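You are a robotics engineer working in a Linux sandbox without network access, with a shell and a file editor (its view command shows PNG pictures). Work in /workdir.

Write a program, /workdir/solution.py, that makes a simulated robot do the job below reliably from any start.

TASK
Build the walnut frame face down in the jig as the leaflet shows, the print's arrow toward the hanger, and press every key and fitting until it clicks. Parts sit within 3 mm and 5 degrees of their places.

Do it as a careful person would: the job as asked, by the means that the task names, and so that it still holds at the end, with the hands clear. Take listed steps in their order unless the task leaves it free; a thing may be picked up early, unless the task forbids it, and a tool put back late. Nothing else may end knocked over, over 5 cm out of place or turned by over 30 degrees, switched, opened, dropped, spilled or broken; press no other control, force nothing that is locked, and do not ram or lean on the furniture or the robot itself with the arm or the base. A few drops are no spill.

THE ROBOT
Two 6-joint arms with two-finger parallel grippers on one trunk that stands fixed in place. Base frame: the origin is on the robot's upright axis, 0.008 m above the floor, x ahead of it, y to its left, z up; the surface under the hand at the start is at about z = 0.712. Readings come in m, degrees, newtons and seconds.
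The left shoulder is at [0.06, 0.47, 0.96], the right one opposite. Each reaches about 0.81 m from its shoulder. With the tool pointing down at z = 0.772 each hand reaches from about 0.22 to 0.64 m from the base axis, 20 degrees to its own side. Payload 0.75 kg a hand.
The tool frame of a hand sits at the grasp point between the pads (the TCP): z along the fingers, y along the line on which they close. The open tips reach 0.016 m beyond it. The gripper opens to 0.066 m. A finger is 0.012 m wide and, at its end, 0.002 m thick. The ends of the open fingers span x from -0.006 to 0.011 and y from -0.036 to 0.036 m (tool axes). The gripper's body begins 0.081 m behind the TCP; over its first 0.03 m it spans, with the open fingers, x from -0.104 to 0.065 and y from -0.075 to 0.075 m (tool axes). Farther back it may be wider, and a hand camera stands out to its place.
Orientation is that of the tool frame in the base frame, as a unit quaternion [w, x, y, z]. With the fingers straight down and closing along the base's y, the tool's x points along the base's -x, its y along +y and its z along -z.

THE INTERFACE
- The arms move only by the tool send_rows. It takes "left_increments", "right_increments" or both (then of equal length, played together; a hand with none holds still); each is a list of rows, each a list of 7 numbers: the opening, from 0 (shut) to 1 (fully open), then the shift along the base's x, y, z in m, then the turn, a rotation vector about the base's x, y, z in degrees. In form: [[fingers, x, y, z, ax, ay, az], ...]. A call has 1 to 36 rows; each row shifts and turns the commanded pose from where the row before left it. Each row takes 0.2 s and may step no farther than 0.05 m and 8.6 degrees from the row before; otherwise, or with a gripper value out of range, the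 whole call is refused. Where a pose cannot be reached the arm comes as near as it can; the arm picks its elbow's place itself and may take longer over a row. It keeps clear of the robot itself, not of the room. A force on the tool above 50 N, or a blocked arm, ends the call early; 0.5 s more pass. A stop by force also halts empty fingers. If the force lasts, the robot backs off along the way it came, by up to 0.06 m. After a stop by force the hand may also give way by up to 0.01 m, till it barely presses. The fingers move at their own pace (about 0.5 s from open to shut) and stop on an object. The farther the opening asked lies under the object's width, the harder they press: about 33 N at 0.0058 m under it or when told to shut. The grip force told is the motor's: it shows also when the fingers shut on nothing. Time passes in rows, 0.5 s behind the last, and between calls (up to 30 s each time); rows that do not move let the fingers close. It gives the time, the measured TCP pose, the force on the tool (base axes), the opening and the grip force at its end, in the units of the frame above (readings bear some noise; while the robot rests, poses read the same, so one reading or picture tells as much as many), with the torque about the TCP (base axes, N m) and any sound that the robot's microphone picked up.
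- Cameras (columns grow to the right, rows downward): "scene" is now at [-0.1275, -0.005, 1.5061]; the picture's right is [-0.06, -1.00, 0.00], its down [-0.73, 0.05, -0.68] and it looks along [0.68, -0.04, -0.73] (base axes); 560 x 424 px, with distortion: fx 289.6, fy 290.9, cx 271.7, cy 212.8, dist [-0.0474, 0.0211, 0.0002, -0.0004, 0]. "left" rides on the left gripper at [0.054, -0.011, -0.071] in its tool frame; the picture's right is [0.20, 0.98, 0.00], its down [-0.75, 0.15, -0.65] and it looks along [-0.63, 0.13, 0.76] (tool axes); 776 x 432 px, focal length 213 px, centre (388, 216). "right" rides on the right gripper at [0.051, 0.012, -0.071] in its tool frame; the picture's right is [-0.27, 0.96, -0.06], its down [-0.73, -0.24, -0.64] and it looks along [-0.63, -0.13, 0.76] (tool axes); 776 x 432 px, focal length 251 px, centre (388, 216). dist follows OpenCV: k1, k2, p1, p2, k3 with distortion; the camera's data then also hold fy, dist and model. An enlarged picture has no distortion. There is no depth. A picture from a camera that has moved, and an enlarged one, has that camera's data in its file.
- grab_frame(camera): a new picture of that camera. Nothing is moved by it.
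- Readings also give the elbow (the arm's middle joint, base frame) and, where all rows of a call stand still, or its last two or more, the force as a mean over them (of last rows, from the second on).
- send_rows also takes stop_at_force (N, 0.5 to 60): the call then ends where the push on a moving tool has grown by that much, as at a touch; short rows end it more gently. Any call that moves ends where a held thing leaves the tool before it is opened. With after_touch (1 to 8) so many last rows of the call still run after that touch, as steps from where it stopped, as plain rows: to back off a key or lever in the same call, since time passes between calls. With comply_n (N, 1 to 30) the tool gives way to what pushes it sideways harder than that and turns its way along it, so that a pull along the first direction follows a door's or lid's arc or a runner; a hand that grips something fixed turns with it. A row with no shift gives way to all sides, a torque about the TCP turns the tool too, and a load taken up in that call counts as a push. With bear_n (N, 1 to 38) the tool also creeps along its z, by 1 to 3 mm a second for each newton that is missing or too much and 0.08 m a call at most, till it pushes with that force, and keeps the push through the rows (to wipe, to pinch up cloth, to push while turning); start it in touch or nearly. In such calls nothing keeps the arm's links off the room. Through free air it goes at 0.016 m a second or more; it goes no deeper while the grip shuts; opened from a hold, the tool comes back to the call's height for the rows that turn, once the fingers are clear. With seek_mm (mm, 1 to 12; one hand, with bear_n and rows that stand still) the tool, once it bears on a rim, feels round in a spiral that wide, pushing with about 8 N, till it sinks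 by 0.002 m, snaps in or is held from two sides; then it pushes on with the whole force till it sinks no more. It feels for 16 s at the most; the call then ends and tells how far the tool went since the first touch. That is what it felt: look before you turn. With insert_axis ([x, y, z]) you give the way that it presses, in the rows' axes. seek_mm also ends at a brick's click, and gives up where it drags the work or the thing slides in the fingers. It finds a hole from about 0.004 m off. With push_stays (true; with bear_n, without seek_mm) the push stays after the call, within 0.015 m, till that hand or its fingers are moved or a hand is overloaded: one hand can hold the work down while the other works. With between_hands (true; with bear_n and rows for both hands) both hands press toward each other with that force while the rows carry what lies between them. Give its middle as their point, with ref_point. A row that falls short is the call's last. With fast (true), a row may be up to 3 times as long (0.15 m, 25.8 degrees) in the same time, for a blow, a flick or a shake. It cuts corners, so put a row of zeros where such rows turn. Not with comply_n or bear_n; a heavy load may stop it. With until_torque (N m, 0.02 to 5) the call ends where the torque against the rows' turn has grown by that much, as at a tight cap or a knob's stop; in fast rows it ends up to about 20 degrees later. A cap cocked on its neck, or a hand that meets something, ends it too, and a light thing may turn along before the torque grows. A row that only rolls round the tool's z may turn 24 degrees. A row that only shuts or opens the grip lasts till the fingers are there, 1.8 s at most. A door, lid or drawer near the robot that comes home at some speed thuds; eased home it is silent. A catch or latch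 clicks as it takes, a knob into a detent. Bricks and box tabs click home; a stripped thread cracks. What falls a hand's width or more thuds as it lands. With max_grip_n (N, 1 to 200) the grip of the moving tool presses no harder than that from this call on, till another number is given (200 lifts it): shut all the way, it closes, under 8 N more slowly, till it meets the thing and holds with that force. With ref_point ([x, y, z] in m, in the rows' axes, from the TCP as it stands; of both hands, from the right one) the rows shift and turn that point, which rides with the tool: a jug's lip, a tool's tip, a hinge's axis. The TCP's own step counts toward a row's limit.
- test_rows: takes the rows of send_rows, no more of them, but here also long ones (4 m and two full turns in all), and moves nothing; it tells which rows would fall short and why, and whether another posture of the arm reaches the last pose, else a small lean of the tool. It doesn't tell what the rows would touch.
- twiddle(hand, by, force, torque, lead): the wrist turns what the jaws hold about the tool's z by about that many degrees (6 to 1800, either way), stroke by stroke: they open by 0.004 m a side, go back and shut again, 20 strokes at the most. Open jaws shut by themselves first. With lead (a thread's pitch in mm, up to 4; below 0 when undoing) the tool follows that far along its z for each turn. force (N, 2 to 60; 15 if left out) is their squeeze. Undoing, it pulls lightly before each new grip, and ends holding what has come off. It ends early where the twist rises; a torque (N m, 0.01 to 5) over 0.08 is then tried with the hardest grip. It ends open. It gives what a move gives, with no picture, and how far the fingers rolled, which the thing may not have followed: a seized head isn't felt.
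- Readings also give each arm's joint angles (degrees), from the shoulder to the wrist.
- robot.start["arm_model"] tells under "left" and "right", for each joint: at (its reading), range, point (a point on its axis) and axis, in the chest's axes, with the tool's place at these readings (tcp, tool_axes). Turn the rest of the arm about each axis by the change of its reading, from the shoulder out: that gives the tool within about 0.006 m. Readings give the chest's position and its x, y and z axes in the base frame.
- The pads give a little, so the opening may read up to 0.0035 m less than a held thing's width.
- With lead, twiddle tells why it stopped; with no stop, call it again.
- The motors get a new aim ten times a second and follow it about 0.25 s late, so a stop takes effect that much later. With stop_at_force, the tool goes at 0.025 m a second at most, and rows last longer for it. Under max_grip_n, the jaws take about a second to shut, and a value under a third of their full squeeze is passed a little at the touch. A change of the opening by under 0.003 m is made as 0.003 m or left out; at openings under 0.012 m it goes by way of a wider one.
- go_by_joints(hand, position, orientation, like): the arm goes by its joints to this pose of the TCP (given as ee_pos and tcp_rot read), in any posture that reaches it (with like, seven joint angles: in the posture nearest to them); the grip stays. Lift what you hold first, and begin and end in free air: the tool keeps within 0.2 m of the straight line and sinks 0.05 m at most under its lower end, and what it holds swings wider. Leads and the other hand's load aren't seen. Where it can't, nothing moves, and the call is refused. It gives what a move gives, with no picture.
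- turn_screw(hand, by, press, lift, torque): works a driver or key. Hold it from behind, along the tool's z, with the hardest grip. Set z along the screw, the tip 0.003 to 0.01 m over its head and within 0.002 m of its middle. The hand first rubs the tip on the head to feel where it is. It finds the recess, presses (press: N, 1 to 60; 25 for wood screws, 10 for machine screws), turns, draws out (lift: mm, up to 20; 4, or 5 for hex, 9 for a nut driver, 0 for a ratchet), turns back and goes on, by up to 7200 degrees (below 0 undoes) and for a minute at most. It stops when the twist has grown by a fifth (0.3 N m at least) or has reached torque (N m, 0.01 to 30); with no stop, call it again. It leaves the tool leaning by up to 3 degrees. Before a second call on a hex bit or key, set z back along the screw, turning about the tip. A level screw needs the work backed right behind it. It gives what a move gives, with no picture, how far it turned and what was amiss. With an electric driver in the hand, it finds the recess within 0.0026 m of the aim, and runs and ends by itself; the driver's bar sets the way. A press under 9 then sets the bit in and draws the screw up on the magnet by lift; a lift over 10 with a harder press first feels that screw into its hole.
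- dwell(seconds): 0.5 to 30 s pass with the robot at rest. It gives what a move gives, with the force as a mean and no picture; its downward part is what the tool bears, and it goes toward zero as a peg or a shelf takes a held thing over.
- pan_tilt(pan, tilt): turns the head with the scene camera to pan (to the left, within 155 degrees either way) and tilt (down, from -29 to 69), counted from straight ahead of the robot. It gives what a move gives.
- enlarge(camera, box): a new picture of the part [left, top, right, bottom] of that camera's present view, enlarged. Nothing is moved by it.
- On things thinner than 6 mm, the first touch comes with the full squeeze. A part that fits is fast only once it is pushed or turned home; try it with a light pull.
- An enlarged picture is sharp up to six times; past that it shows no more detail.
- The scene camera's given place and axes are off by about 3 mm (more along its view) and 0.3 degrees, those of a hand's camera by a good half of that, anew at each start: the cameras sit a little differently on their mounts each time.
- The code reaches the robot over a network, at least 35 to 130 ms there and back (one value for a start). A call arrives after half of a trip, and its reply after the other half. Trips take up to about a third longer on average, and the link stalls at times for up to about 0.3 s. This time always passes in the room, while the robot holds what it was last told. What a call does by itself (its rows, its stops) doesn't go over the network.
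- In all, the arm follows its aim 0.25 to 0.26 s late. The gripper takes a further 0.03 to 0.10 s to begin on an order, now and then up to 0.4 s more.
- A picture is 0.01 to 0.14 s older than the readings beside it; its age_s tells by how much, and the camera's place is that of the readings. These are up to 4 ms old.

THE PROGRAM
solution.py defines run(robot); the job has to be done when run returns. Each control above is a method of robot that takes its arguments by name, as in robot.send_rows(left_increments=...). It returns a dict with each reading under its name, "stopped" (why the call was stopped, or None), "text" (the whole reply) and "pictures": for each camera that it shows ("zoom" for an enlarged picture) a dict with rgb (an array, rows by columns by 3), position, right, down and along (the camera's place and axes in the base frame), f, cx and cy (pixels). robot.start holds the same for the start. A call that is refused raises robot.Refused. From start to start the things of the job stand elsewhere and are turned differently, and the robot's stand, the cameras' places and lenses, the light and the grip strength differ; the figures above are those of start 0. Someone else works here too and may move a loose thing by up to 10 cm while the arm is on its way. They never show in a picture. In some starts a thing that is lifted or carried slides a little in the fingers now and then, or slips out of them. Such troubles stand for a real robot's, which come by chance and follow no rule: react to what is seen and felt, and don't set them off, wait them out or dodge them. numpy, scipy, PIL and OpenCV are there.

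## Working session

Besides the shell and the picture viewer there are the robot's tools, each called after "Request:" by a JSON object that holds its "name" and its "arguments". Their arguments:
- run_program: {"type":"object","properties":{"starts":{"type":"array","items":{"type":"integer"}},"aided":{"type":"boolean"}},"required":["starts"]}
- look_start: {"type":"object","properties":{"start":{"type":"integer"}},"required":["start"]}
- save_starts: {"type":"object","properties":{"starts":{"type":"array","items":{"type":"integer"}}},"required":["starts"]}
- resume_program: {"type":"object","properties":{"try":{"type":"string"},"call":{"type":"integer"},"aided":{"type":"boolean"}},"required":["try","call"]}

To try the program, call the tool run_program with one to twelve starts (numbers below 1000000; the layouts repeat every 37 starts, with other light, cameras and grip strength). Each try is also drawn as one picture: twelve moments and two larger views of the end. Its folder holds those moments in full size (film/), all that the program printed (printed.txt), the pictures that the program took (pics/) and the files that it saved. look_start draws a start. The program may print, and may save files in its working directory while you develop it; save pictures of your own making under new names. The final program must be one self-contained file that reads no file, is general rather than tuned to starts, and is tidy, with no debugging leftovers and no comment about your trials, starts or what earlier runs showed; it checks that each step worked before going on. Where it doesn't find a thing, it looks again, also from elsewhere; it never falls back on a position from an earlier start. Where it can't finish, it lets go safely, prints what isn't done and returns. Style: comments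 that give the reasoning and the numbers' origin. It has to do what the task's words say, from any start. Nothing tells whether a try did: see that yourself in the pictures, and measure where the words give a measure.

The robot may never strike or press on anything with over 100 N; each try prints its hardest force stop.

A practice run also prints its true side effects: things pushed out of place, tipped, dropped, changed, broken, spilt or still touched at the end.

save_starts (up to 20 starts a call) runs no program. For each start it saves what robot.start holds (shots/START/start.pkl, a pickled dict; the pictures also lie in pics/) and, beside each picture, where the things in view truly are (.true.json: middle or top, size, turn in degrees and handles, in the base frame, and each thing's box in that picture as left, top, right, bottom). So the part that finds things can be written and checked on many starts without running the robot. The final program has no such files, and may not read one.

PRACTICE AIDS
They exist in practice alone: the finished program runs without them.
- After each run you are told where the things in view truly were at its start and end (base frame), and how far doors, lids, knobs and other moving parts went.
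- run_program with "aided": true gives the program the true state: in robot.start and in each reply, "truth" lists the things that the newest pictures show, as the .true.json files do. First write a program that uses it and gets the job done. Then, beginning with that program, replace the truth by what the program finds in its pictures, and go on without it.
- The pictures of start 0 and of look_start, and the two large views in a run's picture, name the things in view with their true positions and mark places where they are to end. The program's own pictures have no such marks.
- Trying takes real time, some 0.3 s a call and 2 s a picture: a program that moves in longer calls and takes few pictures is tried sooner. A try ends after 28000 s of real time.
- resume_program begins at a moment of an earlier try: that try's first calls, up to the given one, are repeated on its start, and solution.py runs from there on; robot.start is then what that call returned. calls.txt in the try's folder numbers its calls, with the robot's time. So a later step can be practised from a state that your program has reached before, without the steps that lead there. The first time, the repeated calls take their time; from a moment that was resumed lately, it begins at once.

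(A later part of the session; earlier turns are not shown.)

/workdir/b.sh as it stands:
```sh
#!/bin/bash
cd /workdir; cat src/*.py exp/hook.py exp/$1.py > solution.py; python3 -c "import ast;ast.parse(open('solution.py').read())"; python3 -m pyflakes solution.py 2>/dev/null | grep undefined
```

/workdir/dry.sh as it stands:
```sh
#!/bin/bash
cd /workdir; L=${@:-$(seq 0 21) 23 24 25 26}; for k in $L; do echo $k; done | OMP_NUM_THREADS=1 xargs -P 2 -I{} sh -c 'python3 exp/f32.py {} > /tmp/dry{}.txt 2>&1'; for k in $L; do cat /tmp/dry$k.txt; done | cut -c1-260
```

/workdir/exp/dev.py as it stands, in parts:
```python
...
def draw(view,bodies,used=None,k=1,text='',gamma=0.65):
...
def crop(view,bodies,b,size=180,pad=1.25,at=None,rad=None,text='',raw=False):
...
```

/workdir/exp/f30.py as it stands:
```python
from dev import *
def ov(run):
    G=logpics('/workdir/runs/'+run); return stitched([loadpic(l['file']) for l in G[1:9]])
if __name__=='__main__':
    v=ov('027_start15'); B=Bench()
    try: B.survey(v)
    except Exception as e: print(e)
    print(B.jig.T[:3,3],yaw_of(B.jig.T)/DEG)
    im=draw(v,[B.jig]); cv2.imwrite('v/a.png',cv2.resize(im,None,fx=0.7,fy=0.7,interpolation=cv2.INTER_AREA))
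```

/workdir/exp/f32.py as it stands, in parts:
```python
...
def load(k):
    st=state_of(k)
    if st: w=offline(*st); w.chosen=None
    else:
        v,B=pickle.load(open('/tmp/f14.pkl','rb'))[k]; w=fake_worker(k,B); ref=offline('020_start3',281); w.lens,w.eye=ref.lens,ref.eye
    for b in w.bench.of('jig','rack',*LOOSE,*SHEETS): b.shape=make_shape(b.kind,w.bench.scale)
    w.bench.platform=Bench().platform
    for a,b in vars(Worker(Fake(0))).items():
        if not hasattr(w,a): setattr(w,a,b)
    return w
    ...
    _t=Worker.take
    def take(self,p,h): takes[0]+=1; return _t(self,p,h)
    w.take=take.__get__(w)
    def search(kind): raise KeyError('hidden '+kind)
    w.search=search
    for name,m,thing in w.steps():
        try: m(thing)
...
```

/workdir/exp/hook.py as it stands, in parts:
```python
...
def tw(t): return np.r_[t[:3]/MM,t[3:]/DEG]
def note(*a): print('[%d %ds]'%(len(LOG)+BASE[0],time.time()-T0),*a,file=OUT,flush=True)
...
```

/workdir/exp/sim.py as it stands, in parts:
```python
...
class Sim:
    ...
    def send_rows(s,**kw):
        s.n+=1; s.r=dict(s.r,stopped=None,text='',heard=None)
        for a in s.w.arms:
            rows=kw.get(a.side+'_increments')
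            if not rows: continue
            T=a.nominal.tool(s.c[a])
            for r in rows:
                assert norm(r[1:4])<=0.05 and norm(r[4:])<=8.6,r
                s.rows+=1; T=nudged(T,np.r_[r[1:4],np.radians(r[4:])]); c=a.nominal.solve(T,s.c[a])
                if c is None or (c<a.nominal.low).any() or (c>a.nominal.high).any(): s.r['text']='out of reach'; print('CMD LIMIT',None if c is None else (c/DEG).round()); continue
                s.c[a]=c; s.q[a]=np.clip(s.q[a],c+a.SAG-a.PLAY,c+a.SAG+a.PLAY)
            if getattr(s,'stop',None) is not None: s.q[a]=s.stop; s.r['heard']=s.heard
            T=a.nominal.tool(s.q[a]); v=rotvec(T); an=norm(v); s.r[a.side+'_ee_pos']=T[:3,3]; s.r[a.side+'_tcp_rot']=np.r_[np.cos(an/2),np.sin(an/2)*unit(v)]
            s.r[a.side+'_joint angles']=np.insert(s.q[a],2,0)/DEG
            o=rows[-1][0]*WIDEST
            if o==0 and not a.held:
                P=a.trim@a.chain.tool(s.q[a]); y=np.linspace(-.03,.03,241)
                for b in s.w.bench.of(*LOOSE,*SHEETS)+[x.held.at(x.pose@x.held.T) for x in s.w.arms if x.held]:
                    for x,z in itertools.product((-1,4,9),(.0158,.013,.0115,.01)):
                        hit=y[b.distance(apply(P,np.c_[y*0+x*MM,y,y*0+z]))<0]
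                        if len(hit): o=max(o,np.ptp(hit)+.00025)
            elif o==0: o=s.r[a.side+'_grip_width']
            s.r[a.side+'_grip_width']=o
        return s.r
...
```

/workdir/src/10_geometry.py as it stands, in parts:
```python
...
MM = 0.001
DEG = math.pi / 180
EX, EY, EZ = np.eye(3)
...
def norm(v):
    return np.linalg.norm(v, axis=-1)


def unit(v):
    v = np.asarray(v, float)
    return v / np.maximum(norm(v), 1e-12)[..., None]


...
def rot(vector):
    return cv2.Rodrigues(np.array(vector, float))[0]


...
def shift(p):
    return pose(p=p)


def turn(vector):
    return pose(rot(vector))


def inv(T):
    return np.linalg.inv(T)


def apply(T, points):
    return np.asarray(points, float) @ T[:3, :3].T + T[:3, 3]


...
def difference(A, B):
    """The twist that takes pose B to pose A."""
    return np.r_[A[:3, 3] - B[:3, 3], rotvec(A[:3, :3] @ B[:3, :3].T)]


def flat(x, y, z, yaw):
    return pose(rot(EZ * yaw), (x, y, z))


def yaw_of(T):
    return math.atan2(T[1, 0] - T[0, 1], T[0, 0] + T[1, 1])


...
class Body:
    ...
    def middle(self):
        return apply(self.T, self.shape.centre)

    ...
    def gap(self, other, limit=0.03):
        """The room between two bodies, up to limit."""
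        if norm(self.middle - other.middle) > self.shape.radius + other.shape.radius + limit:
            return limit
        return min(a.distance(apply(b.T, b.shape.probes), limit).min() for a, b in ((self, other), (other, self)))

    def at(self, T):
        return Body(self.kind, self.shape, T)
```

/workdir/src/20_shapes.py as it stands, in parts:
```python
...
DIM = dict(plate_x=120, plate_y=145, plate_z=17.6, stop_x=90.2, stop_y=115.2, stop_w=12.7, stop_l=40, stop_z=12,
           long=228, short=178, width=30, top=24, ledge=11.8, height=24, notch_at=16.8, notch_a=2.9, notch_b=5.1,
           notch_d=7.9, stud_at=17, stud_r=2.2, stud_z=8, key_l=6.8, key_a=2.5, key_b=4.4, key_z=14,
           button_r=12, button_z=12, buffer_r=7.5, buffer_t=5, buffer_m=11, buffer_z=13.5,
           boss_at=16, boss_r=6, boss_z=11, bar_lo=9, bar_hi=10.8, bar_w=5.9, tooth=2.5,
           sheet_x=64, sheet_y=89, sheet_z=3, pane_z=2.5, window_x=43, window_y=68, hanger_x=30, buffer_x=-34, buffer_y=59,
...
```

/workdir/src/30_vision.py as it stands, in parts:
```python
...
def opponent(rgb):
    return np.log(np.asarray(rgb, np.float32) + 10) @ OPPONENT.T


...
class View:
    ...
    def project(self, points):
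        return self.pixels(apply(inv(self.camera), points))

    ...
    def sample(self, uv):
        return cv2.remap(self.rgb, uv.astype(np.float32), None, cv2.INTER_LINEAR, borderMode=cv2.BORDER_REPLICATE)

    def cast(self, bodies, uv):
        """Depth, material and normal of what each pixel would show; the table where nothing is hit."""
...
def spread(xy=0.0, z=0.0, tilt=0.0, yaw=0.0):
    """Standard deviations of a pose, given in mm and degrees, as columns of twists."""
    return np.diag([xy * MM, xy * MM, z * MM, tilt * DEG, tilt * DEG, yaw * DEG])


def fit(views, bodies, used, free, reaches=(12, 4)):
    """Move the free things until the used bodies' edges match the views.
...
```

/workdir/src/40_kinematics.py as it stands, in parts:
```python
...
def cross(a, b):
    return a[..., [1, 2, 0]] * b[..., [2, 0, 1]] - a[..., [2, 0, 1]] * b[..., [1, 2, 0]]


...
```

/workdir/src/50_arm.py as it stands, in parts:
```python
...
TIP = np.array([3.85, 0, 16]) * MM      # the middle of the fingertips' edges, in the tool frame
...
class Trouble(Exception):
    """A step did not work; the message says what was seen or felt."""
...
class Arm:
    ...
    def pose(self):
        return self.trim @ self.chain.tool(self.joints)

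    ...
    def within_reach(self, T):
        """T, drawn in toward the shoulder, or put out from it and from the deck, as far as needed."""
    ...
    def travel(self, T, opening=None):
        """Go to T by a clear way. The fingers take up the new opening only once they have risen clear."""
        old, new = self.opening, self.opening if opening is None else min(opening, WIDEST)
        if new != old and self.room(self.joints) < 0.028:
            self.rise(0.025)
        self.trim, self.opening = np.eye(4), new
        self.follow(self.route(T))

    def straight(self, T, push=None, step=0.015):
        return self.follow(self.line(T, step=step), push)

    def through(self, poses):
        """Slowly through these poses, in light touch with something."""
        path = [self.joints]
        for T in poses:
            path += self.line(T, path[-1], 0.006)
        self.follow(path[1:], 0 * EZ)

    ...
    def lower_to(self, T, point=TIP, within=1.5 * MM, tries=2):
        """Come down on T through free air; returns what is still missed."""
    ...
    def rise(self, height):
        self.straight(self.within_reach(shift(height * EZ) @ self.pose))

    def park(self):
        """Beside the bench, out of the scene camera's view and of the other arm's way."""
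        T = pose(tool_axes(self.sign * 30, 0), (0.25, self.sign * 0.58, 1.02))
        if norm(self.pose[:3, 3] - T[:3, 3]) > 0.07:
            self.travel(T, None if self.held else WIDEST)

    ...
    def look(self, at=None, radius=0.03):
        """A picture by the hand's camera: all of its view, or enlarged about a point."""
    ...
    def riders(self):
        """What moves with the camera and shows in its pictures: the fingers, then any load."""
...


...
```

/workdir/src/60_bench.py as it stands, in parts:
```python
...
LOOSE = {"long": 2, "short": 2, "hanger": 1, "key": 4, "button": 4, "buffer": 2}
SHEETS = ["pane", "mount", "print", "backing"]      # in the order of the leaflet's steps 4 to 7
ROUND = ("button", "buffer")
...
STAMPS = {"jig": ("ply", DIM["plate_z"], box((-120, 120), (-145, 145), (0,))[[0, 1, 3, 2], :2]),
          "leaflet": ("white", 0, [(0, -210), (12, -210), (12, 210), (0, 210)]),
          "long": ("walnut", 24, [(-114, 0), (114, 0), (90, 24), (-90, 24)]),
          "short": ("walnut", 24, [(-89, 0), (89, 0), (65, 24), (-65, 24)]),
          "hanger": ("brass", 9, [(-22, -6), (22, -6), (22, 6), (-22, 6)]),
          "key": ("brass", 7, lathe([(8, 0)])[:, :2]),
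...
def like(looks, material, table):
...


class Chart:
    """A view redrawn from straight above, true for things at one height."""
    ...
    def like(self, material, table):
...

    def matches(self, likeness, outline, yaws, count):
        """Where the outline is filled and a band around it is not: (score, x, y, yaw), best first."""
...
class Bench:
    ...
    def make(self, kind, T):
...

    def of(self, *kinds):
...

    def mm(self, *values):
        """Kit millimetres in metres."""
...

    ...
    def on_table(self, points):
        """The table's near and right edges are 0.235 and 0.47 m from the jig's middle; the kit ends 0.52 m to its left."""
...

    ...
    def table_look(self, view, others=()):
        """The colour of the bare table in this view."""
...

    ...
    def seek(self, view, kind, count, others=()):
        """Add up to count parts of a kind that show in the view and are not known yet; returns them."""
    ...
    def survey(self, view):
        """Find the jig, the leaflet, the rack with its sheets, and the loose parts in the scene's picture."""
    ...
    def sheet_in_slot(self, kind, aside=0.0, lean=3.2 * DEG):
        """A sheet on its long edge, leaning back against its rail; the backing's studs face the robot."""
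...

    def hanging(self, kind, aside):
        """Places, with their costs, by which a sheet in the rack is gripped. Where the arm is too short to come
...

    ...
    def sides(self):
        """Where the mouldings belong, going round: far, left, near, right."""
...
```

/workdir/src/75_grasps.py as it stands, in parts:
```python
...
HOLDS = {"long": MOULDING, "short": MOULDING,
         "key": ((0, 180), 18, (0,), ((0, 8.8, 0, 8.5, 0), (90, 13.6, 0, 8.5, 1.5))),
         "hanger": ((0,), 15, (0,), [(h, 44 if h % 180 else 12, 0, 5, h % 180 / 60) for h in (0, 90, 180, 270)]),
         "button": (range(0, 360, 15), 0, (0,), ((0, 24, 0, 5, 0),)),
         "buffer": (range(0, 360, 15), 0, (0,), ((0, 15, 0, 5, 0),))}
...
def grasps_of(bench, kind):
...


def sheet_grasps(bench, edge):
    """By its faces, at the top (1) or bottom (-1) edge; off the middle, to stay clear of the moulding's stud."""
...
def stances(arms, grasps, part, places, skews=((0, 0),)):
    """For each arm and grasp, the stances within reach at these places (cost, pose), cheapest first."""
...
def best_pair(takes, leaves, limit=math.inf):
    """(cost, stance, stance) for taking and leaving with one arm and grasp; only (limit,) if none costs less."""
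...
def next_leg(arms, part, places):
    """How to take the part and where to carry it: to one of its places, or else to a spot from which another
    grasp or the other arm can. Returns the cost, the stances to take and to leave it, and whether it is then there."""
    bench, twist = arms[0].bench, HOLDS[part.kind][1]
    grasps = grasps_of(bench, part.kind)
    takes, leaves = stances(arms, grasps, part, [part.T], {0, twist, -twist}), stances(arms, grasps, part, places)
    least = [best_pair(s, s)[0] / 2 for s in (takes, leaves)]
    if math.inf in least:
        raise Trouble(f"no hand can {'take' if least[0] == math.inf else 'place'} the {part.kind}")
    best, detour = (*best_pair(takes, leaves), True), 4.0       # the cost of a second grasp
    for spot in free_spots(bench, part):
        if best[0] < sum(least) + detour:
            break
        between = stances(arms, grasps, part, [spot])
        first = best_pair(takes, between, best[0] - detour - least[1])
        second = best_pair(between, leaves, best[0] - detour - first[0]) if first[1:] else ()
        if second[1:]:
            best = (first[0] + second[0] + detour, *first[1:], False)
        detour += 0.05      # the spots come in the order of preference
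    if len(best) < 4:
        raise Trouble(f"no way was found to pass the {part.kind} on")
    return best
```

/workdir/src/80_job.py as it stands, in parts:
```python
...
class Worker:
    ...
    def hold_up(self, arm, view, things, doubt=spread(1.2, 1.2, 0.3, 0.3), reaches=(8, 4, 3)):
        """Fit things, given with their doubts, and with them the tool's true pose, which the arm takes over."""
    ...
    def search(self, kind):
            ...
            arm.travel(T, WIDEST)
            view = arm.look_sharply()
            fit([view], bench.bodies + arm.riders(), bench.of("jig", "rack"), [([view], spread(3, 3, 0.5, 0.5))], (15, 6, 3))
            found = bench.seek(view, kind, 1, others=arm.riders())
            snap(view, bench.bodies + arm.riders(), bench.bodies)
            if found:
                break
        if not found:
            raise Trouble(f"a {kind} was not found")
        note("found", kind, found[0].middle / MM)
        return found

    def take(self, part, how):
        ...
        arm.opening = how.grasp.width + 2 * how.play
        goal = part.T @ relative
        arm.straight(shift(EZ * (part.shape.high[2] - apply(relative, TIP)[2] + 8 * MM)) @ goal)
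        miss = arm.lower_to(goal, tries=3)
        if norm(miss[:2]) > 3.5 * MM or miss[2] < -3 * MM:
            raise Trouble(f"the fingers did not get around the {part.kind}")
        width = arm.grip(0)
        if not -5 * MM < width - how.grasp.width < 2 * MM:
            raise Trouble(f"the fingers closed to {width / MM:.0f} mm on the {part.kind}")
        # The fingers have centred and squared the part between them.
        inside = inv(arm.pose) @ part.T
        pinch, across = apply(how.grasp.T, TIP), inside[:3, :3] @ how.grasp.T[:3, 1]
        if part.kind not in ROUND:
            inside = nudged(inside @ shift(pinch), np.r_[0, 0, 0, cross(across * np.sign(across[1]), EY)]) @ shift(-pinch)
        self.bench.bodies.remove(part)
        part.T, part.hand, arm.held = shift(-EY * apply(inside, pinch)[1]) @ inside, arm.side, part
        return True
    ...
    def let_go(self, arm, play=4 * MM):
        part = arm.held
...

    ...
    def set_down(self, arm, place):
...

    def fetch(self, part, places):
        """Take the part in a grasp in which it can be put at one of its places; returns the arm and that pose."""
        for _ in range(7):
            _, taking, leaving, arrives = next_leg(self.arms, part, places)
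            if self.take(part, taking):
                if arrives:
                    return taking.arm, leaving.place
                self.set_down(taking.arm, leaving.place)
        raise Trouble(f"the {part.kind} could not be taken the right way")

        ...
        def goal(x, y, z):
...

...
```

```bash
cd /workdir && ./rep <<'EOF'
@@@ 75
        self.cost = cost + (max(0, stretch - 0.52) / 0.037) ** 2 if stretch < 0.598 else math.inf
===
        possible = stretch < 0.598 and grasp.width * abs(sway) * DEG < 6 * MM      # else one finger would pass over the part
        self.cost = cost + (max(0, stretch - 0.52) / 0.037) ** 2 if possible else math.inf
@@@ 75
def free_spots(bench, part):
...
$
===
def free_spots(bench, part):
    """Places (cost, pose) at which the part can rest for a while: on the empty jig, or on the table before it."""
    yaws = (0,) if part.kind in ROUND else (45, 135, 0, 90) if part.kind == "key" else range(0, 360, 30)
    spots = [(x, y, -DIM["plate_z"]) for x in (-160, -190) for y in (0, 50, -50, 100, -100)]
    spots += [(x, y, -DIM["plate_z"]) for x in (-120, -60, -170) for y in (210, -210, 280, -280, 350, -350)]
    if part.kind in ("long", "short"):
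        spots = [(x, y, 0) for x in (-20, 0) for y in (0, 25, -25)] + spots
    places = []
    for spot, yaw in itertools.product(spots, yaws):
        T = bench.jig.T @ flat(*bench.mm(*spot), yaw * DEG) @ shift(-part.shape.centre * (1, 1, 0))
        there, lifted = part.at(T), part.at(shift(8 * MM * EZ) @ T)
        clear = lifted.gap(bench.jig) > 7 * MM and all(there.gap(b) > 0.012 for b in bench.bodies if b not in (part, bench.jig))
        if clear and bench.on_table(apply(T, part.shape.corners)).all():
            places.append((0.2 * len(places) / len(yaws), T))       # they come in the order of preference
    return places


def next_leg(arms, part, places):
    """How to take the part and where to carry it: to one of its places, or else to a spot from which another
    grasp or the other arm can. Returns the cost, the stances to take and to leave it, and whether it is then there."""
    bench, twist = arms[0].bench, HOLDS[part.kind][1]
    grasps = grasps_of(bench, part.kind)
    skews = list(itertools.product({0, twist / 2, -twist / 2, twist, -twist}, (0, 10, -10, 20, -20)))
    takes, leaves = stances(arms, grasps, part, [(0, part.T)], skews), stances(arms, grasps, part, places)
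    least = [best_pair(s, s)[0] / 2 for s in (takes, leaves)]
    best = (*best_pair(takes, leaves), True)
    for cost, spot in free_spots(bench, part):
        detour = 4 + cost       # the cost of a second grasp
        if best[0] <= sum(least) + detour:
            break
        between = stances(arms, grasps, part, [(0, spot)])
        first = best_pair(takes, between, best[0] - detour - least[1])
        second = best_pair(between, leaves, best[0] - detour - first[0]) if first[1:] else ()
        if second[1:]:
            best = (first[0] + second[0] + detour, *first[1:], False)
    return best
@@@ 75
MOULDING = ((0,), 8,
===
MOULDING = ((0,), 10,
@@@ 75
((0, 180), 18,
===
((0, 180), 34,
@@@ 75
((0,), 15,
===
((0,), 20,
@@@ 80
bench.platform
===
bench.deck
@@@ 80
        self.eye = view.T
===
        self.eye = view.T
        # Parts that the head can't see are looked for now, so that nothing is set down on them.
        for kind, count in LOOSE.items():
            while len(self.bench.of(kind)) < count and self.search(kind):
                pass
@@@ 80
        found = self.bench.seek(arm.look(), part.kind, 1, arm.pose[:2, 3], (0.25, 0.25), arm.riders()) or self.search(part.kind)
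===
        found = self.bench.seek(arm.look(), part.kind, 1, arm.riders()) or self.search(part.kind)
        if not found:
            raise Trouble(f"a {part.kind} is no longer where it was")
@@@ 80
        if not found:
            raise Trouble(f"a {kind} was not found")
        note("found", kind, found[0].middle / MM)
===
        note("found", kind, [f.middle / MM for f in found])
@@@ 80
        arm.travel(arm.within_reach(shift(EZ * (part.shape.high[2] + 0.015)) @ how.T), how.grasp.width + 0.03)
===
        arm.travel(arm.within_reach(shift(EZ * (part.shape.high[2] + 0.015)) @ how.T), how.span + 0.012 + 2.5 * how.play)
@@@ 80
        arm.opening = how.grasp.width + 2 * how.play
===
        arm.opening = how.span + 2 * how.play
@@@ 80
        if not -5 * MM < width - how.grasp.width < 2 * MM:
...
    def other(
===
        fits = -4 * MM < width - how.grasp.width < 2 * MM
        if fits or (part.kind == "key" and 4 * MM < width < 0.018):     # a key that has caught by its corners is moved on
            # The fingers have centred and squared the part between them.
            inside, pinch = inv(arm.pose) @ part.T, apply(how.grasp.T, TIP)
            up, across = unit(inside[:3, 2] * (1, 0, 1)), how.grasp.T[:3, 1]
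            R = np.c_[cross(EY, up), EY, up] @ np.c_[cross(across, EZ), across, EZ].T
            self.bench.bodies.remove(part)
            part.T, part.hand, arm.held = pose(R, apply(inside, pinch) * (1, 0, 1) - R @ pinch), arm.side, part
            self.source = arm.pose @ part.T
        if not fits:
            raise Trouble(f"the fingers closed to {width / MM:.0f} mm on the {part.kind}")
        return True

    def other(
@@@ 80
    def fetch(self, part, places):
...
            if self.take(part, taking):
===
    def plan_leg(self, part, places):
        """The next leg of the part's way. Sheets that leave the hand no room are first slid along their slots."""
        bench, standing = self.bench, [s for s in self.bench.of(*SHEETS) if s not in self.mounted]
        best, slid, poses = next_leg(self.arms, part, places), None, [s.T for s in standing]
        if part.kind == "key" and standing and (best[0] == math.inf or best[1].cramp > 1):
            # At 50 mm aside, a sheet's middle is still 25 mm inside the rack.
            for (goals, extra), aside in itertools.product(((places, 3), (free_spots(bench, part), 40)), bench.mm(-50, 50, 0)):
                for sheet in standing:
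                    sheet.T = bench.sheet_in_slot(sheet.kind, aside).T
                leg = next_leg(self.arms, part, goals) if best[0] > extra else best
                if leg[0] + extra < best[0]:
                    best, slid = (leg[0] + extra, *leg[1:3], leg[3] and goals is places), aside
            for sheet, sheet.T in zip(standing, poses):
                pass
        if best[0] == math.inf:
            raise Trouble(f"no hand can bring the {part.kind} to its place")
        for sheet in standing if slid is not None else ():
            self.slide_sheet(sheet, slid)
        return best[1:]

    def fetch(self, part, places):
        """Take the part in a grasp in which it can be put at one of its places; returns the arm and that pose."""
        for _ in range(7):
            taking, leaving, arrives = self.plan_leg(part, places)
            if self.take(part, taking):
@@@ 80
        rolled = [seat
...
        # A long one comes
===
        # Where the arms are too short for the far one, it is set down rolled back, or short of its place.
        places = [(angle / 4 + short / 5, seat @ edge @ shift(short * MM * EY) @ turn(-EX * angle * DEG) @ inv(edge))
                  for angle in (0, 8, 16) for short in (0, 10, 20)]
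        arm, place = self.fetch(part, places if side == 0 else places[:1])
        # A long one comes
@@@ 80
        if part.kind == "long":     # it springs
...
        if norm(off[:2]) > 3.5 * MM
===
        part.T = seat @ shift(EY * (apply(inv(seat) @ part.T, edge[:3, 3]) - edge[:3, 3])[1])
        for pushes_left in (2, 1, 0):
            arm.rise(0.05)
            self.hold_up(arm, arm.look(), {part: spread(2.5, 0, 0, 1.2), **{m: spread(0.7, 0, 0, 0.3) for m in self.frame.values()}}, reaches=(12, 6, 3))
            inward = apply(inv(seat) @ part.T, [part.shape.high * (k, 0, 0) for k in (1, -1)])[:, 1]
            note("inward", inward / MM)
            if part.kind == "short" or inward.max() < 1.5 * MM or not pushes_left:
                break
            # From inside, the shut fingers push it out to the stops. They touch it with their tips 4 mm away.
            x = apply(inv(seat) @ goal, TIP)[0]
            behind = [pose(goal[:3, :3], apply(seat @ edge, (x, y, 6 * MM))) @ shift(-TIP) for y in (inward.max() + 0.01, 0, 6 * MM)]
            arm.opening = 0
            arm.straight(shift(0.025 * EZ) @ behind[0])
            arm.lower_to(behind[0], within=3 * MM)
            arm.through(behind[1:])
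        off = difference(part.T, seat)
        note("LAID", tw(off))
        if norm(off[:2]) > 3.5 * MM
@@@ 80
        slants = [turn(
...
        started = inv(seat.T) @ place
===
        slants = [(0, 0)] + list(itertools.product((6, 11), range(0, 360, 90)))
        arm, place = self.fetch(part, [(angle, seat.T @ started @ turn(rot(EZ * way * DEG) @ EX * angle * DEG)) for angle, way in slants])
        started = inv(seat.T) @ place
@@@ 80
    def draw_sheet(self, sheet, how):
...
    def pinch(
===
    def grip_sheet(self, sheet, how):
        """Take hold of a sheet in the rack."""
        arm, bench = how.arm, self.bench
        self.other(arm).park()
        arm.travel(arm.within_reach(shift(0.03 * EZ) @ how.T), 0.032)
        before = bench.rack.T
        self.hold_up(arm, arm.look(), {(bench.rack, *(s for s in bench.of(*SHEETS) if s not in self.mounted)): spread(2, 0.5, 0, 0.5)})
        arm.lower_to(bench.rack.T @ inv(before) @ how.T)
        self.pinch(arm, sheet, bench.rack.T @ inv(before) @ how.place)
        bench.bodies.remove(sheet)

    def slide_sheet(self, sheet, aside):
        """Slide a sheet along its slot to so far aside of the rack's middle, and lean it back again."""
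        bench, now = self.bench, (inv(self.bench.rack.T) @ sheet.T)[1, 3]
        tops = sheet_grasps(bench, 1)
        plan = best_pair(*(stances([self.right], tops, sheet, bench.hanging(sheet.kind, y)) for y in (now, aside)))
        if not plan[1:]:
            raise Trouble(f"the {sheet.kind} is in the way and can't be slid aside")
        arm = plan[1].arm
        self.grip_sheet(sheet, plan[1])
        arm.through([shift(bench.rack.T[:3, 0] * 4 * MM) @ plan[2].T @ inv(plan[1].T) @ arm.pose])
        self.let_go(arm, 0.012)
        sheet.T = bench.sheet_in_slot(sheet.kind, (inv(bench.rack.T) @ sheet.T)[1, 3]).T
        arm.rise(0.03)

    def pinch(
@@@ 80
        bench, slot = self.bench, SHEETS.index(sheet.kind)
...
        def laying(
===
        bench, tops = self.bench, sheet_grasps(self.bench, 1)
        takes = stances(self.arms, tops, sheet, bench.hanging(sheet.kind, (inv(bench.rack.T) @ sheet.T)[1, 3]))

        def laying(
@@@ 80
stances(arms, grasps, sheet, [place])
===
stances(arms, grasps, sheet, [(0, place)])
@@@ 80
                self.draw_sheet(sheet, plan[1])
===
                self.grip_sheet(sheet, plan[1])
                plan[1].arm.rise(0.03)
@@@ 80
            meeting = [flat(x, 0, bench.table + 0.19, -90 * DEG) @ turn(EX * roll * DEG)]
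            if abs(meeting[0][:3, 2] @
===
            meeting = [(0, flat(x, 0, bench.table + 0.19, -90 * DEG) @ turn(EX * roll * DEG))]
            if abs(meeting[0][1][:3, 2] @
@@@ 80
        self.draw_sheet(sheet, first[1])
===
        self.grip_sheet(sheet, first[1])
        self.right.rise(0.03)
@@@ 80
        if self.chosen not in loose: 
===
        if not loose:
            raise Trouble(f"a {kind} was not found")
        if self.chosen not in loose: 
@@@ 80
                options = stances([arm], [grasp], part, list(free_spots(self.bench, part)))
                self.set_down(arm, best_pair(options, options)[1].place)
===
                options = stances([arm], [grasp], part, free_spots(self.bench, part))
                plan = best_pair(options, options)
                self.set_down(arm, plan[1].place if plan[1:] else self.source)
@@@ 80
        self.chosen = None
===
        self.chosen = self.source = None    # the part in work, and where it was last taken from
EOF
sed -i 's/w.bench.platform=Bench().platform/w.bench.deck=Bench().deck/' exp/f32.py
python3 - <<'EOF'
import re
s=open('/workdir/exp/f32.py').read()
s=s.replace("def take(self,p,h): takes[0]+=1; return _t(self,p,h)","def take(self,p,h):\n        takes[0]+=1; S.next_width=h.grasp.width-MM\n        if h.cost+h.cramp>9: print(k,' hard',p.kind,(p.middle[:2]*1e3).round(),h.grasp.label,'span+%.0f'%((h.span-h.grasp.width)/MM),'cost %.0f cramp %d'%(h.cost,h.cramp))\n        try: return _t(self,p,h)\n        finally: S.next_width=None")
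s=s.replace("w.search=search","w.search=search; _s=w.slide_sheet; w.slide_sheet=lambda s,a:(s.kind=='pane' and print(k,' slide',round(a/MM)),_s(s,a))")
open('/workdir/exp/f32.py','w').write(s)
s=open('/workdir/exp/sim.py').read()
s=s.replace("            if o==0 and not a.held:","            if o==0 and getattr(s,'next_width',None): o=s.next_width\n            elif o==0 and not a.held:")
open('/workdir/exp/sim.py','w').write(s)
EOF
time ./dry.sh 1 13 18 19 20 21 23 24
```

```text
1  slide 49
1  hard key [ 715. -385.] (0, -27, 0, 8.5) span+4 cost 9 cramp 6
1 calls 627 rows 3478 takes 16 32s
13  slide -46
13  hard key [608. -86.] (0, 34, 0, 8.5) span+4 cost 11 cramp 1
13 calls 619 rows 3298 takes 16 26s
18  hard key [ 564. -103.] (0, 0, 0, 8.5) span+4 cost 9 cramp 1
18 calls 572 rows 2951 takes 15 23s
19 laying the far moulding [0. 0.] [593. -10.] 80_job: 249, in lay_moulding dev.Trouble: a moulding lies 18 mm and 0 degrees off its place
19 calls 24 rows 154 takes 1 3s
20  hard key [ 341. -376.] (90, 19, 0, 8.5) span+6 cost 10 cramp 6
20 calls 612 rows 3485 takes 18 62s
21 calls 602 rows 3495 takes 17 27s
23 calls 582 rows 3047 takes 16 27s
24  slide -51
24  hard key [ 668. -244.] (0, -10, 0, 8.5) span+8 cost 13 cramp 0
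24 calls 660 rows 3909 takes 19 36s
real	2m14.486s
user	3m56.356s
sys	0m1.200s
```

```bash
cd /workdir && ./rep <<'EOF'
@@@ 80
            arm.through(behind[1:])
===
            arm.through(behind[1:])
            part.T = seat
EOF
cat > exp/f36.py <<'EOF'
"""survey on all saved overviews"""
from f30 import *
from multiprocessing import Pool
def view_of(k):
    for r in ('028','027','026'):
        if os.path.exists('runs/%s_start%d'%(r,k)): return ov('%s_start%d'%(r,k))
    return pickle.load(open('/tmp/f14.pkl','rb'))[k][0]
def one(k):
    v=view_of(k); B=Bench(); t=time.time()
    try: B.survey(v)
    except Trouble as e: return '%d %s'%(k,e)
    return '%d s=%.3f %s %.0fs'%(k,B.scale,[kind for kind,n in LOOSE.items() for _ in range(n-len(B.of(kind)))],time.time()-t)
if __name__=='__main__': print(*Pool(2).map(one,[int(a) for a in sys.argv[1:]] or range(27)),sep='; ')
EOF
OMP_NUM_THREADS=1 python3 exp/f36.py; ./dry.sh 19
```

```text
0 s=1.036 ['button'] 7s; 1 s=0.984 ['key', 'button'] 7s; 2 s=0.955 [] 7s; 3 s=0.991 ['button'] 7s; 4 s=0.990 [] 7s; 5 s=0.944 ['button'] 6s; 6 s=1.071 [] 7s; 7 s=0.999 [] 8s; 8 s=1.077 ['buffer'] 7s; 9 s=0.938 [] 7s; 10 s=0.939 ['hanger'] 7s; 11 s=0.937 [] 7s; 12 s=0.942 ['key'] 7s; 13 s=0.935 [] 7s; 14 s=1.034 [] 7s; 15 s=1.066 [] 7s; 16 s=0.943 [] 7s; 17 s=0.985 ['button'] 8s; 18 s=0.966 ['key'] 9s; 19 s=0.991 [] 8s; 20 s=0.977 ['key', 'key', 'button', 'button'] 7s; 21 s=0.980 ['button'] 8s; 22 s=0.937 ['key', 'button'] 6s; 23 s=0.991 ['button', 'button'] 7s; 24 s=1.007 [] 7s; 25 s=1.066 [] 7s; 26 s=0.956 [] 8s
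19 laying the right moulding [0. 0.] [529. 323.] 80_job: 205, in lay_moulding 80_job: 189, in fetch 80_job: 181, in plan_leg dev.Trouble: no hand can bring the short to its place
19 calls 44 rows 331 takes 3 9s
```

```bash
cd /workdir && cat > exp/f37.py <<'EOF'
from f36 import *
_s=Bench.shows
def shows(self,view,body,others):
    r=_s(self,view,body,others)
    points = apply(body.T, body.shape.centre + 0.75 * (body.shape.probes - body.shape.centre)); uv = view.project(points)
    seen = view.inside(uv) & (view.cast([b for b in self.bodies if b.kind != "pane"] + list(others), uv)[0] > view.cast([body], uv)[0])
    L=opponent(view.sample(uv[None]))[0]; t=self.table_look(view, others); alike = like(L, STAMPS[body.kind][0], t)
    if not r or alike.mean()<.5: print(body.kind,(body.middle*1e3).round(),r,self.on_table(points).all(),'%.2f %.2f'%(seen.mean(),alike.mean()),np.median((L-t)/(.36,1,1),0),apply(inv(self.jig.T),body.middle))
    return r
Bench.shows=shows
for k in (1,10,23,20,22): print(one(k))
for k,xy in ((23,(.262,.318)),):
    v=view_of(k); B=Bench(); B.survey(v); t=B.table_look(v); p=np.array([*xy,.73]); print((opponent(v.sample(v.project(p+np.linspace(-.02,.02,9)[:,None]*EY)[None]))[0]-t)/(.36,1,1))
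EOF
python3 exp/f37.py
cat > exp/f38.py <<'EOF'
from f32 import *
w=load(19); S=Sim(w); B=w.bench
for s,m in zip((0,2),B.of('long')): m.T=B.sides()[s]; w.frame[s]=m
part=max(B.of('short'),key=lambda b:b.middle[1]); G=grasps_of(B,'short'); print(B.jig.T[:3,3])
L=stances(w.arms,G,part,[(0,B.sides()[3])]); print([(a.side,g.label) for (a,g),s in L.items() if s and s[0].play and g.label[2]==0])
print([(apply(inv(B.jig.T)@T,part.shape.centre)[:2]*1e3).round().tolist()+[round(yaw_of(inv(B.jig.T)@T)/DEG)] for c,T in free_spots(B,part)])
EOF
python3 exp/f38.py
```

```text
button [ 303. -228.  726.] False False 1.00 0.96 [-0.68  0.13 -0.03] [-0.22 -0.17 -0.01]
1 s=0.984 ['key', 'button'] 7s
hanger [251. 308. 725.] False False 1.00 0.99 [-0.11  0.37  1.15] [-0.22  0.36 -0.01]
10 s=0.939 ['hanger'] 7s
23 s=0.991 ['button', 'button'] 7s
20 s=0.977 ['key', 'key', 'button', 'button'] 7s
22 s=0.937 ['key', 'button'] 6s
[[ 0.14  0.   -0.01]
 [ 0.07 -0.01 -0.01]
 [ 0.02 -0.   -0.  ]
 [-0.49 -0.01 -0.01]
 [-0.41  0.11  0.01]
 [-0.4   0.16  0.04]
 [-0.35  0.17  0.02]
 [-0.42  0.15 -0.01]
 [-0.45  0.07  0.04]]
[ 0.54 -0.01  0.74]
[('right', (0, 10, 0, 6.5)), ('right', (0, 19, 0, 6.5)), ('right', (0, 27, 0, 6.5)), ('right', (0, 34, 0, 6.5)), ('right', (0, 40, 0, 6.5)), ('right', (0, 46, 0, 6.5)), ('right', (0, 10, 0, 17)), ('right', (0, 19, 0, 17)), ('right', (0, 27, 0, 17)), ('right', (0, 34, 0, 17)), ('right', (0, 40, 0, 17)), ('right', (0, 46, 0, 17)), ('right', (180, -40, 0, 6.5)), ('right', (180, -34, 0, 6.5)), ('right', (180, -27, 0, 6.5)), ('right', (180, -19, 0, 6.5)), ('right', (180, -10, 0, 6.5)), ('right', (180, -40, 0, 17)), ('right', (180, -34, 0, 17)), ('right', (180, -27, 0, 17)), ('right', (180, -19, 0, 17)), ('right', (180, -10, 0, 17))]
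[[-20.0, 0.0, 90], [-20.0, -0.0, -90], [-20.0, 25.0, 90], [-20.0, 25.0, -90], [-20.0, -25.0, 90], [-20.0, -25.0, -90], [-0.0, 0.0, 90], [-0.0, -0.0, -90], [-0.0, 25.0, 90], [-0.0, 25.0, -90], [-0.0, -25.0, 90], [-0.0, -25.0, -90], [-120.0, 280.0, 0], [-120.0, 280.0, 30], [-120.0, 280.0, 150], [-120.0, 280.0, 180], [-120.0, 280.0, -150], [-120.0, 350.0, 0], [-120.0, 350.0, 30], [-120.0, 350.0, 60], [-120.0, 350.0, 90], [-120.0, 350.0, 120], [-120.0, 350.0, -150], [-120.0, 350.0, -120], [-120.0, 350.0, -90], [-120.0, -350.0, 60], [-120.0, -350.0, -120], [-60.0, 280.0, 0], [-60.0, 280.0, 150], [-60.0, 280.0, 180], [-60.0, 280.0, -150], [-60.0, 350.0, 0], [-60.0, 350.0, 30], [-60.0, 350.0, 60], [-60.0, 350.0, 90], [-60.0, 350.0, 120], [-60.0, 350.0, 150], [-60.0, 350.0, 180], [-60.0, 350.0, -150], [-60.0, 350.0, -120], [-60.0, 350.0, -90], [-60.0, 350.0, -60], [-60.0, 350.0, -30], [-60.0, -350.0, 90], [-60.0, -350.0, -90], [-170.0, 280.0, 60]]
```

```bash
cd /workdir && ./rep <<'EOF'
@@@ 60
    def on_table(self, points):
===
    def on_table(self, points, margin=-0.005):
@@@ 60
(local > (-0.225, -0.465)) & (local < (0.33, 0.55))
===
(local - margin > (-0.235, -0.47)) & (local < (0.33, 0.55))
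@@@ 75
bench.on_table(apply(T, part.shape.corners))
===
bench.on_table(apply(T, part.shape.corners), 0.012)
@@@ 60
((-2.5, -0.45),
===
((-2.5, -0.3),
EOF
cat >> exp/f38.py <<'EOF'
tk=stances(w.arms,G,part,[(0,part.T)]); print(best_pair(tk,tk)[0])
for c,T in free_spots(B,part)[:6]:
    bt=stances(w.arms,G,part,[(0,T)]); print(best_pair(tk,bt)[0],best_pair(bt,L)[0],[(a.side[0],g.label[:3]) for (a,g),s in bt.items() if s and g.label[3]<10 and g.label[2] in(0,) and s[0].play])
EOF
python3 exp/f38.py | tail -7
```

```text
0.0512
inf 4.6760211733860615 [('r', (0, 34, 0)), ('r', (0, 40, 0)), ('r', (0, 46, 0)), ('r', (180, -40, 0)), ('r', (180, -34, 0))]
6.094599515660604 inf [('r', (0, -40, 0)), ('r', (0, -34, 0)), ('r', (180, 34, 0)), ('r', (180, 40, 0)), ('r', (180, 46, 0))]
inf 6.041846238316303 [('l', (0, -40, 0)), ('l', (0, -34, 0)), ('l', (180, 34, 0)), ('l', (180, 40, 0)), ('l', (180, 46, 0))]
5.038840065921409 inf [('l', (0, 34, 0)), ('l', (0, 40, 0)), ('l', (0, 46, 0)), ('l', (180, -40, 0)), ('l', (180, -34, 0))]
inf 3.658178281179886 [('r', (0, 27, 0)), ('r', (0, 34, 0)), ('r', (0, 40, 0)), ('r', (180, -40, 0)), ('r', (180, -34, 0)), ('r', (180, -27, 0))]
10.482401287828482 inf [('r', (0, -40, 0)), ('r', (0, -34, 0)), ('r', (0, -27, 0)), ('r', (180, 27, 0)), ('r', (180, 34, 0)), ('r', (180, 40, 0))]
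```

```bash
cd /workdir && ./rep <<'EOF'
@@@ 75
    best = (*best_pair(takes, leaves), True)
...
$
===
    best, stops = (*best_pair(takes, leaves), True), []
    for cost, spot in free_spots(bench, part):
        detour = 4 + cost       # the cost of a second grasp
        if best[0] <= sum(least) + detour:
            return best
        stops.append(stances(arms, grasps, part, [(0, spot)]))
        first = best_pair(takes, stops[-1], best[0] - detour - least[1])
        second = best_pair(stops[-1], leaves, best[0] - detour - first[0]) if first[1:] else ()
        if second[1:]:
            best = (first[0] + second[0] + detour, *first[1:], False)
    if best[0] == math.inf:     # then by way of two spots
        lasts = [stop for stop in stops if best_pair(stop, leaves)[1:]]
        for stop in stops:
            first = best_pair(takes, stop, best[0] - 20)
            if first[1:] and any(best_pair(stop, last)[1:] for last in lasts):
                best = (first[0] + 20, *first[1:], False)
    return best
EOF
./dry.sh 19 6 9; OMP_NUM_THREADS=1 python3 exp/f36.py 1 10 23 22
./b.sh e15
```

```text
19 setting the buffers on [0.5  0.04] [ 827. -157.] 80_job: 268, in insert 80_job: 189, in fetch 80_job: 181, in plan_leg dev.Trouble: no hand can bring the buffer to its place
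19 calls 580 rows 3324 takes 17 33s
6 calls 632 rows 3784 takes 20 31s
9 calls 615 rows 3492 takes 19 32s
1 s=0.984 ['key'] 7s; 10 s=0.939 [] 7s; 23 s=0.991 ['button'] 8s; 22 s=0.937 ['key', 'button'] 7s
```

```bash
cd /workdir && cat > exp/f39.py <<'EOF'
from f36 import *
def one(k):
    v=view_of(k); B=Bench(); B.survey(v); out=[]
    for kind in ('hanger','key','button','buffer'):
        L=B.of(kind); out+=[crop(v,B.bodies,b,52,1.5,text=str(k),raw=True) for b in L]+[np.zeros((52,52,3),np.uint8)]*(LOOSE[kind]-len(L))
    l=inv(B.jig.T)@B.of('leaflet')[0].T
    return np.hstack(out),'%d:%s %.0f'%(k,(l[:2,3]*1e3).round(),yaw_of(l)/DEG)
R=Pool(2).map(one,range(27)); I=[r[0] for r in R]+[R[0][0]*0]; print(*[r[1] for r in R],sep='; ')
cv2.imwrite('v/a.png',np.hstack([np.vstack(I[:14]),np.vstack(I[14:])]))
EOF
OMP_NUM_THREADS=1 python3 exp/f39.py
```

```text
0:[185. -14.] -5; 1:[151.  79.] 4; 2:[180.  64.] -5; 3:[172. -23.] -2; 4:[207.  49.] 2; 5:[164. 137.] -3; 6:[181.  21.] 6; 7:[ 300. -123.] -2; 8:[191. -28.] -1; 9:[172. -29.] 0; 10:[200.  19.] 2; 11:[198. -56.] -1; 12:[204. -80.] -1; 13:[152. 111.] 5; 14:[173.  57.] -3; 15:[187.  18.] 7; 16:[171.  64.] -3; 17:[186.  55.] 1; 18:[153. 120.] -4; 19:[297. -97.] -3; 20:[169.   4.] 1; 21:[164.   2.] -4; 22:[177. -18.] 0; 23:[158.  57.] -3; 24:[177. -56.] -1; 25:[166.  80.] 2; 26:[147.  86.] 2
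```

View /workdir/v/a.png

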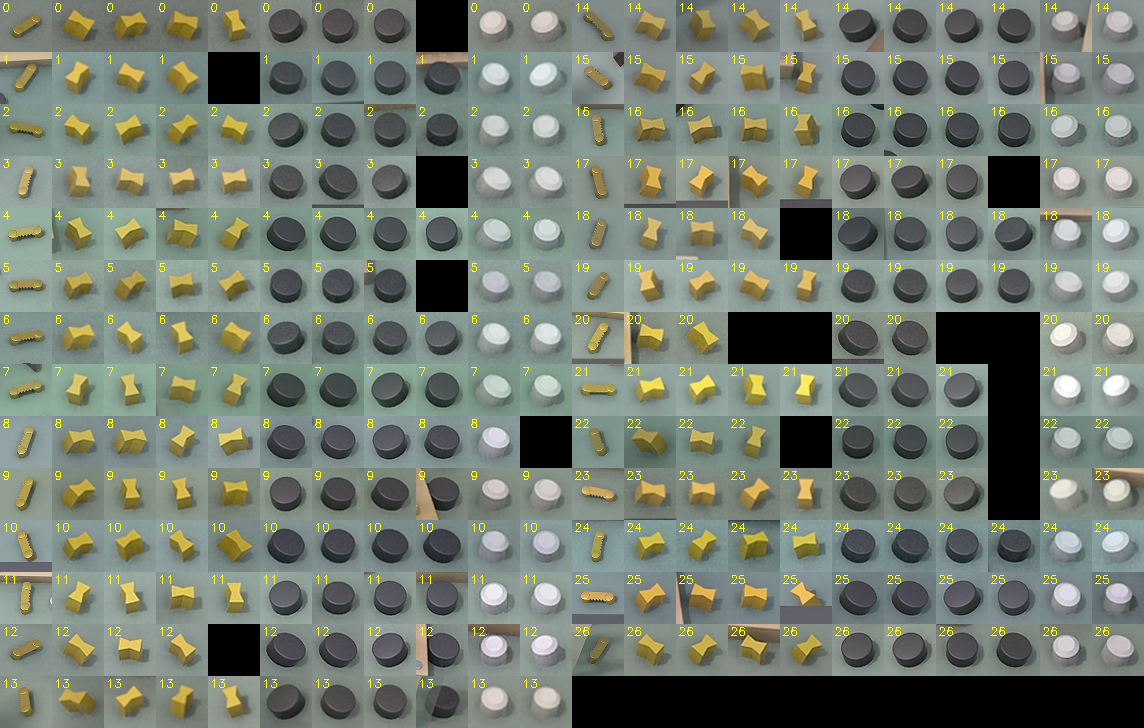

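```bash
cd /workdir && cat > exp/f40.py <<'EOF'
from f36 import *
I=[]
for k in (7,19):
    v=view_of(k); B=Bench(); B.survey(v); im=draw(v,B.bodies,[B.jig]); b=B.of('leaflet')[0]
    for p in v.project(apply(b.T,b.shape.points)): cv2.circle(im,tuple(p.astype(int)),3,(255,0,255),-1)
    I.append(cv2.resize(im,(700,280),interpolation=cv2.INTER_AREA))
    t=B.table_look(v); p=apply(B.jig.T,(.2,0,-.018)); print((opponent(v.sample(v.project(p+np.linspace(-.04,.04,9)[:,None]*EX)[None]))[0]-t)/(.36,1,1))
cv2.imwrite('v/a.png',np.hstack(I))
EOF
python3 exp/f40.py
```

```text
[[ 0.01  0.02  0.01]
 [-0.02  0.01  0.01]
 [-0.29  0.   -0.  ]
 [ 0.43  0.16 -0.  ]
 [ 0.5   0.17 -0.  ]
 [ 0.51  0.18 -0.  ]
 [ 0.51  0.17 -0.  ]
 [ 0.51  0.17  0.01]
 [ 0.52  0.18  0.01]]
[[ 0.42  0.16  0.05]
 [ 0.45  0.16  0.05]
 [ 0.48  0.16  0.05]
 [ 0.49  0.16  0.04]
 [-0.24  0.35  0.3 ]
 [ 0.01  0.2   0.09]
 [ 0.35  0.18  0.06]
 [ 0.12  0.35  0.32]
 [ 0.11  0.26  0.18]]
```

View /workdir/v/a.png

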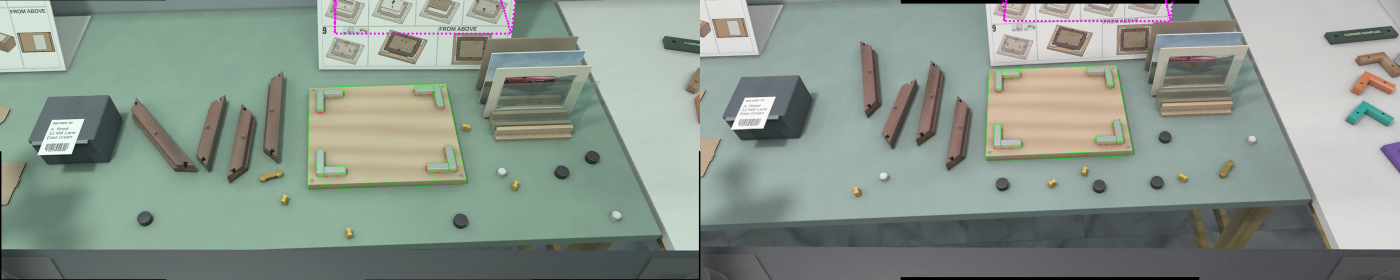

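```bash
cd /workdir && ./rep <<'EOF'
@@@ 60
            likeness = chart.like(material, table)
            found = sum(
===
            likeness = chart.like(material, table) - 2 * chart.like("table", table)     # both have bare table before them
            found = sum(
EOF
OMP_NUM_THREADS=1 python3 exp/f39.py; ./b.sh e15
```

```text
multiprocessing.pool.RemoteTraceback: 
"""
Traceback (most recent call last):
  File "/workdir/exp/f39.py", line 3, in one
    v=view_of(k); B=Bench(); B.survey(v); out=[]
                             ~~~~~~~~^^^
  File "/workdir/src/60_bench.py", line 178, in survey
    raise Trouble("the jig's edges were not seen")
dev.Trouble: the jig's edges were not seen
"""

The above exception was the direct cause of the following exception:

Traceback (most recent call last):
  File "/workdir/exp/f39.py", line 8, in <module>
    R=Pool(2).map(one,range(27)); I=[r[0] for r in R]+[R[0][0]*0]; print(*[r[1] for r in R],sep='; ')
dev.Trouble: the jig's edges were not seen
```

```bash
cd /workdir && ./rep <<'EOF'
@@@ 60
        def stamp(kind, middle, half, yaws, sizes=(1,)):
...
        # One picture can't
===
        def stamp(kind, middle, half, yaws, sizes, bare=0):
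            material, height, outline = STAMPS[kind]
            chart = Chart(view, middle, half, self.table + height * MM, 3 * MM)
            likeness = chart.like(material, table) - bare * chart.like("table", table)
            found = sum((chart.matches(likeness, np.array(outline) * size * MM, np.radians(yaws), 1) for size in sizes), [])
            if not found:
                raise Trouble(f"the {kind} was not seen")
            return [flat(x, y, self.table + height * MM, yaw) for _, x, y, yaw in found]

        jigs = [self.make("jig", T) for T in stamp("jig", (0.5, 0), (0.3, 0.4), range(-30, 31, 3), (0.88, 0.94, 1, 1.06, 1.12))]
        shares = [fit([view], [jig], [jig], [([jig], spread(30, 50, 0, 3))], (30, 20, 12, 6, 3))[jig][0] for jig in jigs]
        if max(shares) < 0.6:
            raise Trouble("the jig's edges were not seen")
        self.jig = jigs[np.argmax(shares)]
        # One picture can't
@@@ 60
        # The leaflet is an A3 board that leans back by 30 degrees.
===
        # The leaflet is an A3 board that leans back by 30 degrees; its foot is a white strip behind bare table.
@@@ 60
range(-21, 22))
===
range(-21, 22), (1,), 2)[0]
EOF
OMP_NUM_THREADS=1 python3 exp/f39.py; ./b.sh e15
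```

```text
0:[184. -32.] -5; 1:[151.  76.] 4; 2:[183.  63.] -5; 3:[172. -26.] -2; 4:[204.  49.] 2; 5:[161. 134.] -3; 6:[181.  24.] 6; 7:[185. -85.] -2; 8:[191. -28.] -1; 9:[170. -23.] 0; 10:[197.  19.] 2; 11:[196. -74.] -1; 12:[204. -77.] -1; 13:[152. 111.] 5; 14:[171.  45.] -3; 15:[187.  18.] 7; 16:[168.  61.] -3; 17:[192.  55.] 1; 18:[155. 123.] -4; 19:[155. -66.] 0; 20:[175.  10.] 1; 21:[170.   4.] -4; 22:[182.  -3.] -1; 23:[161.  54.] -3; 24:[177. -56.] -1; 25:[169.  83.] 1; 26:[150.  87.] 2
```

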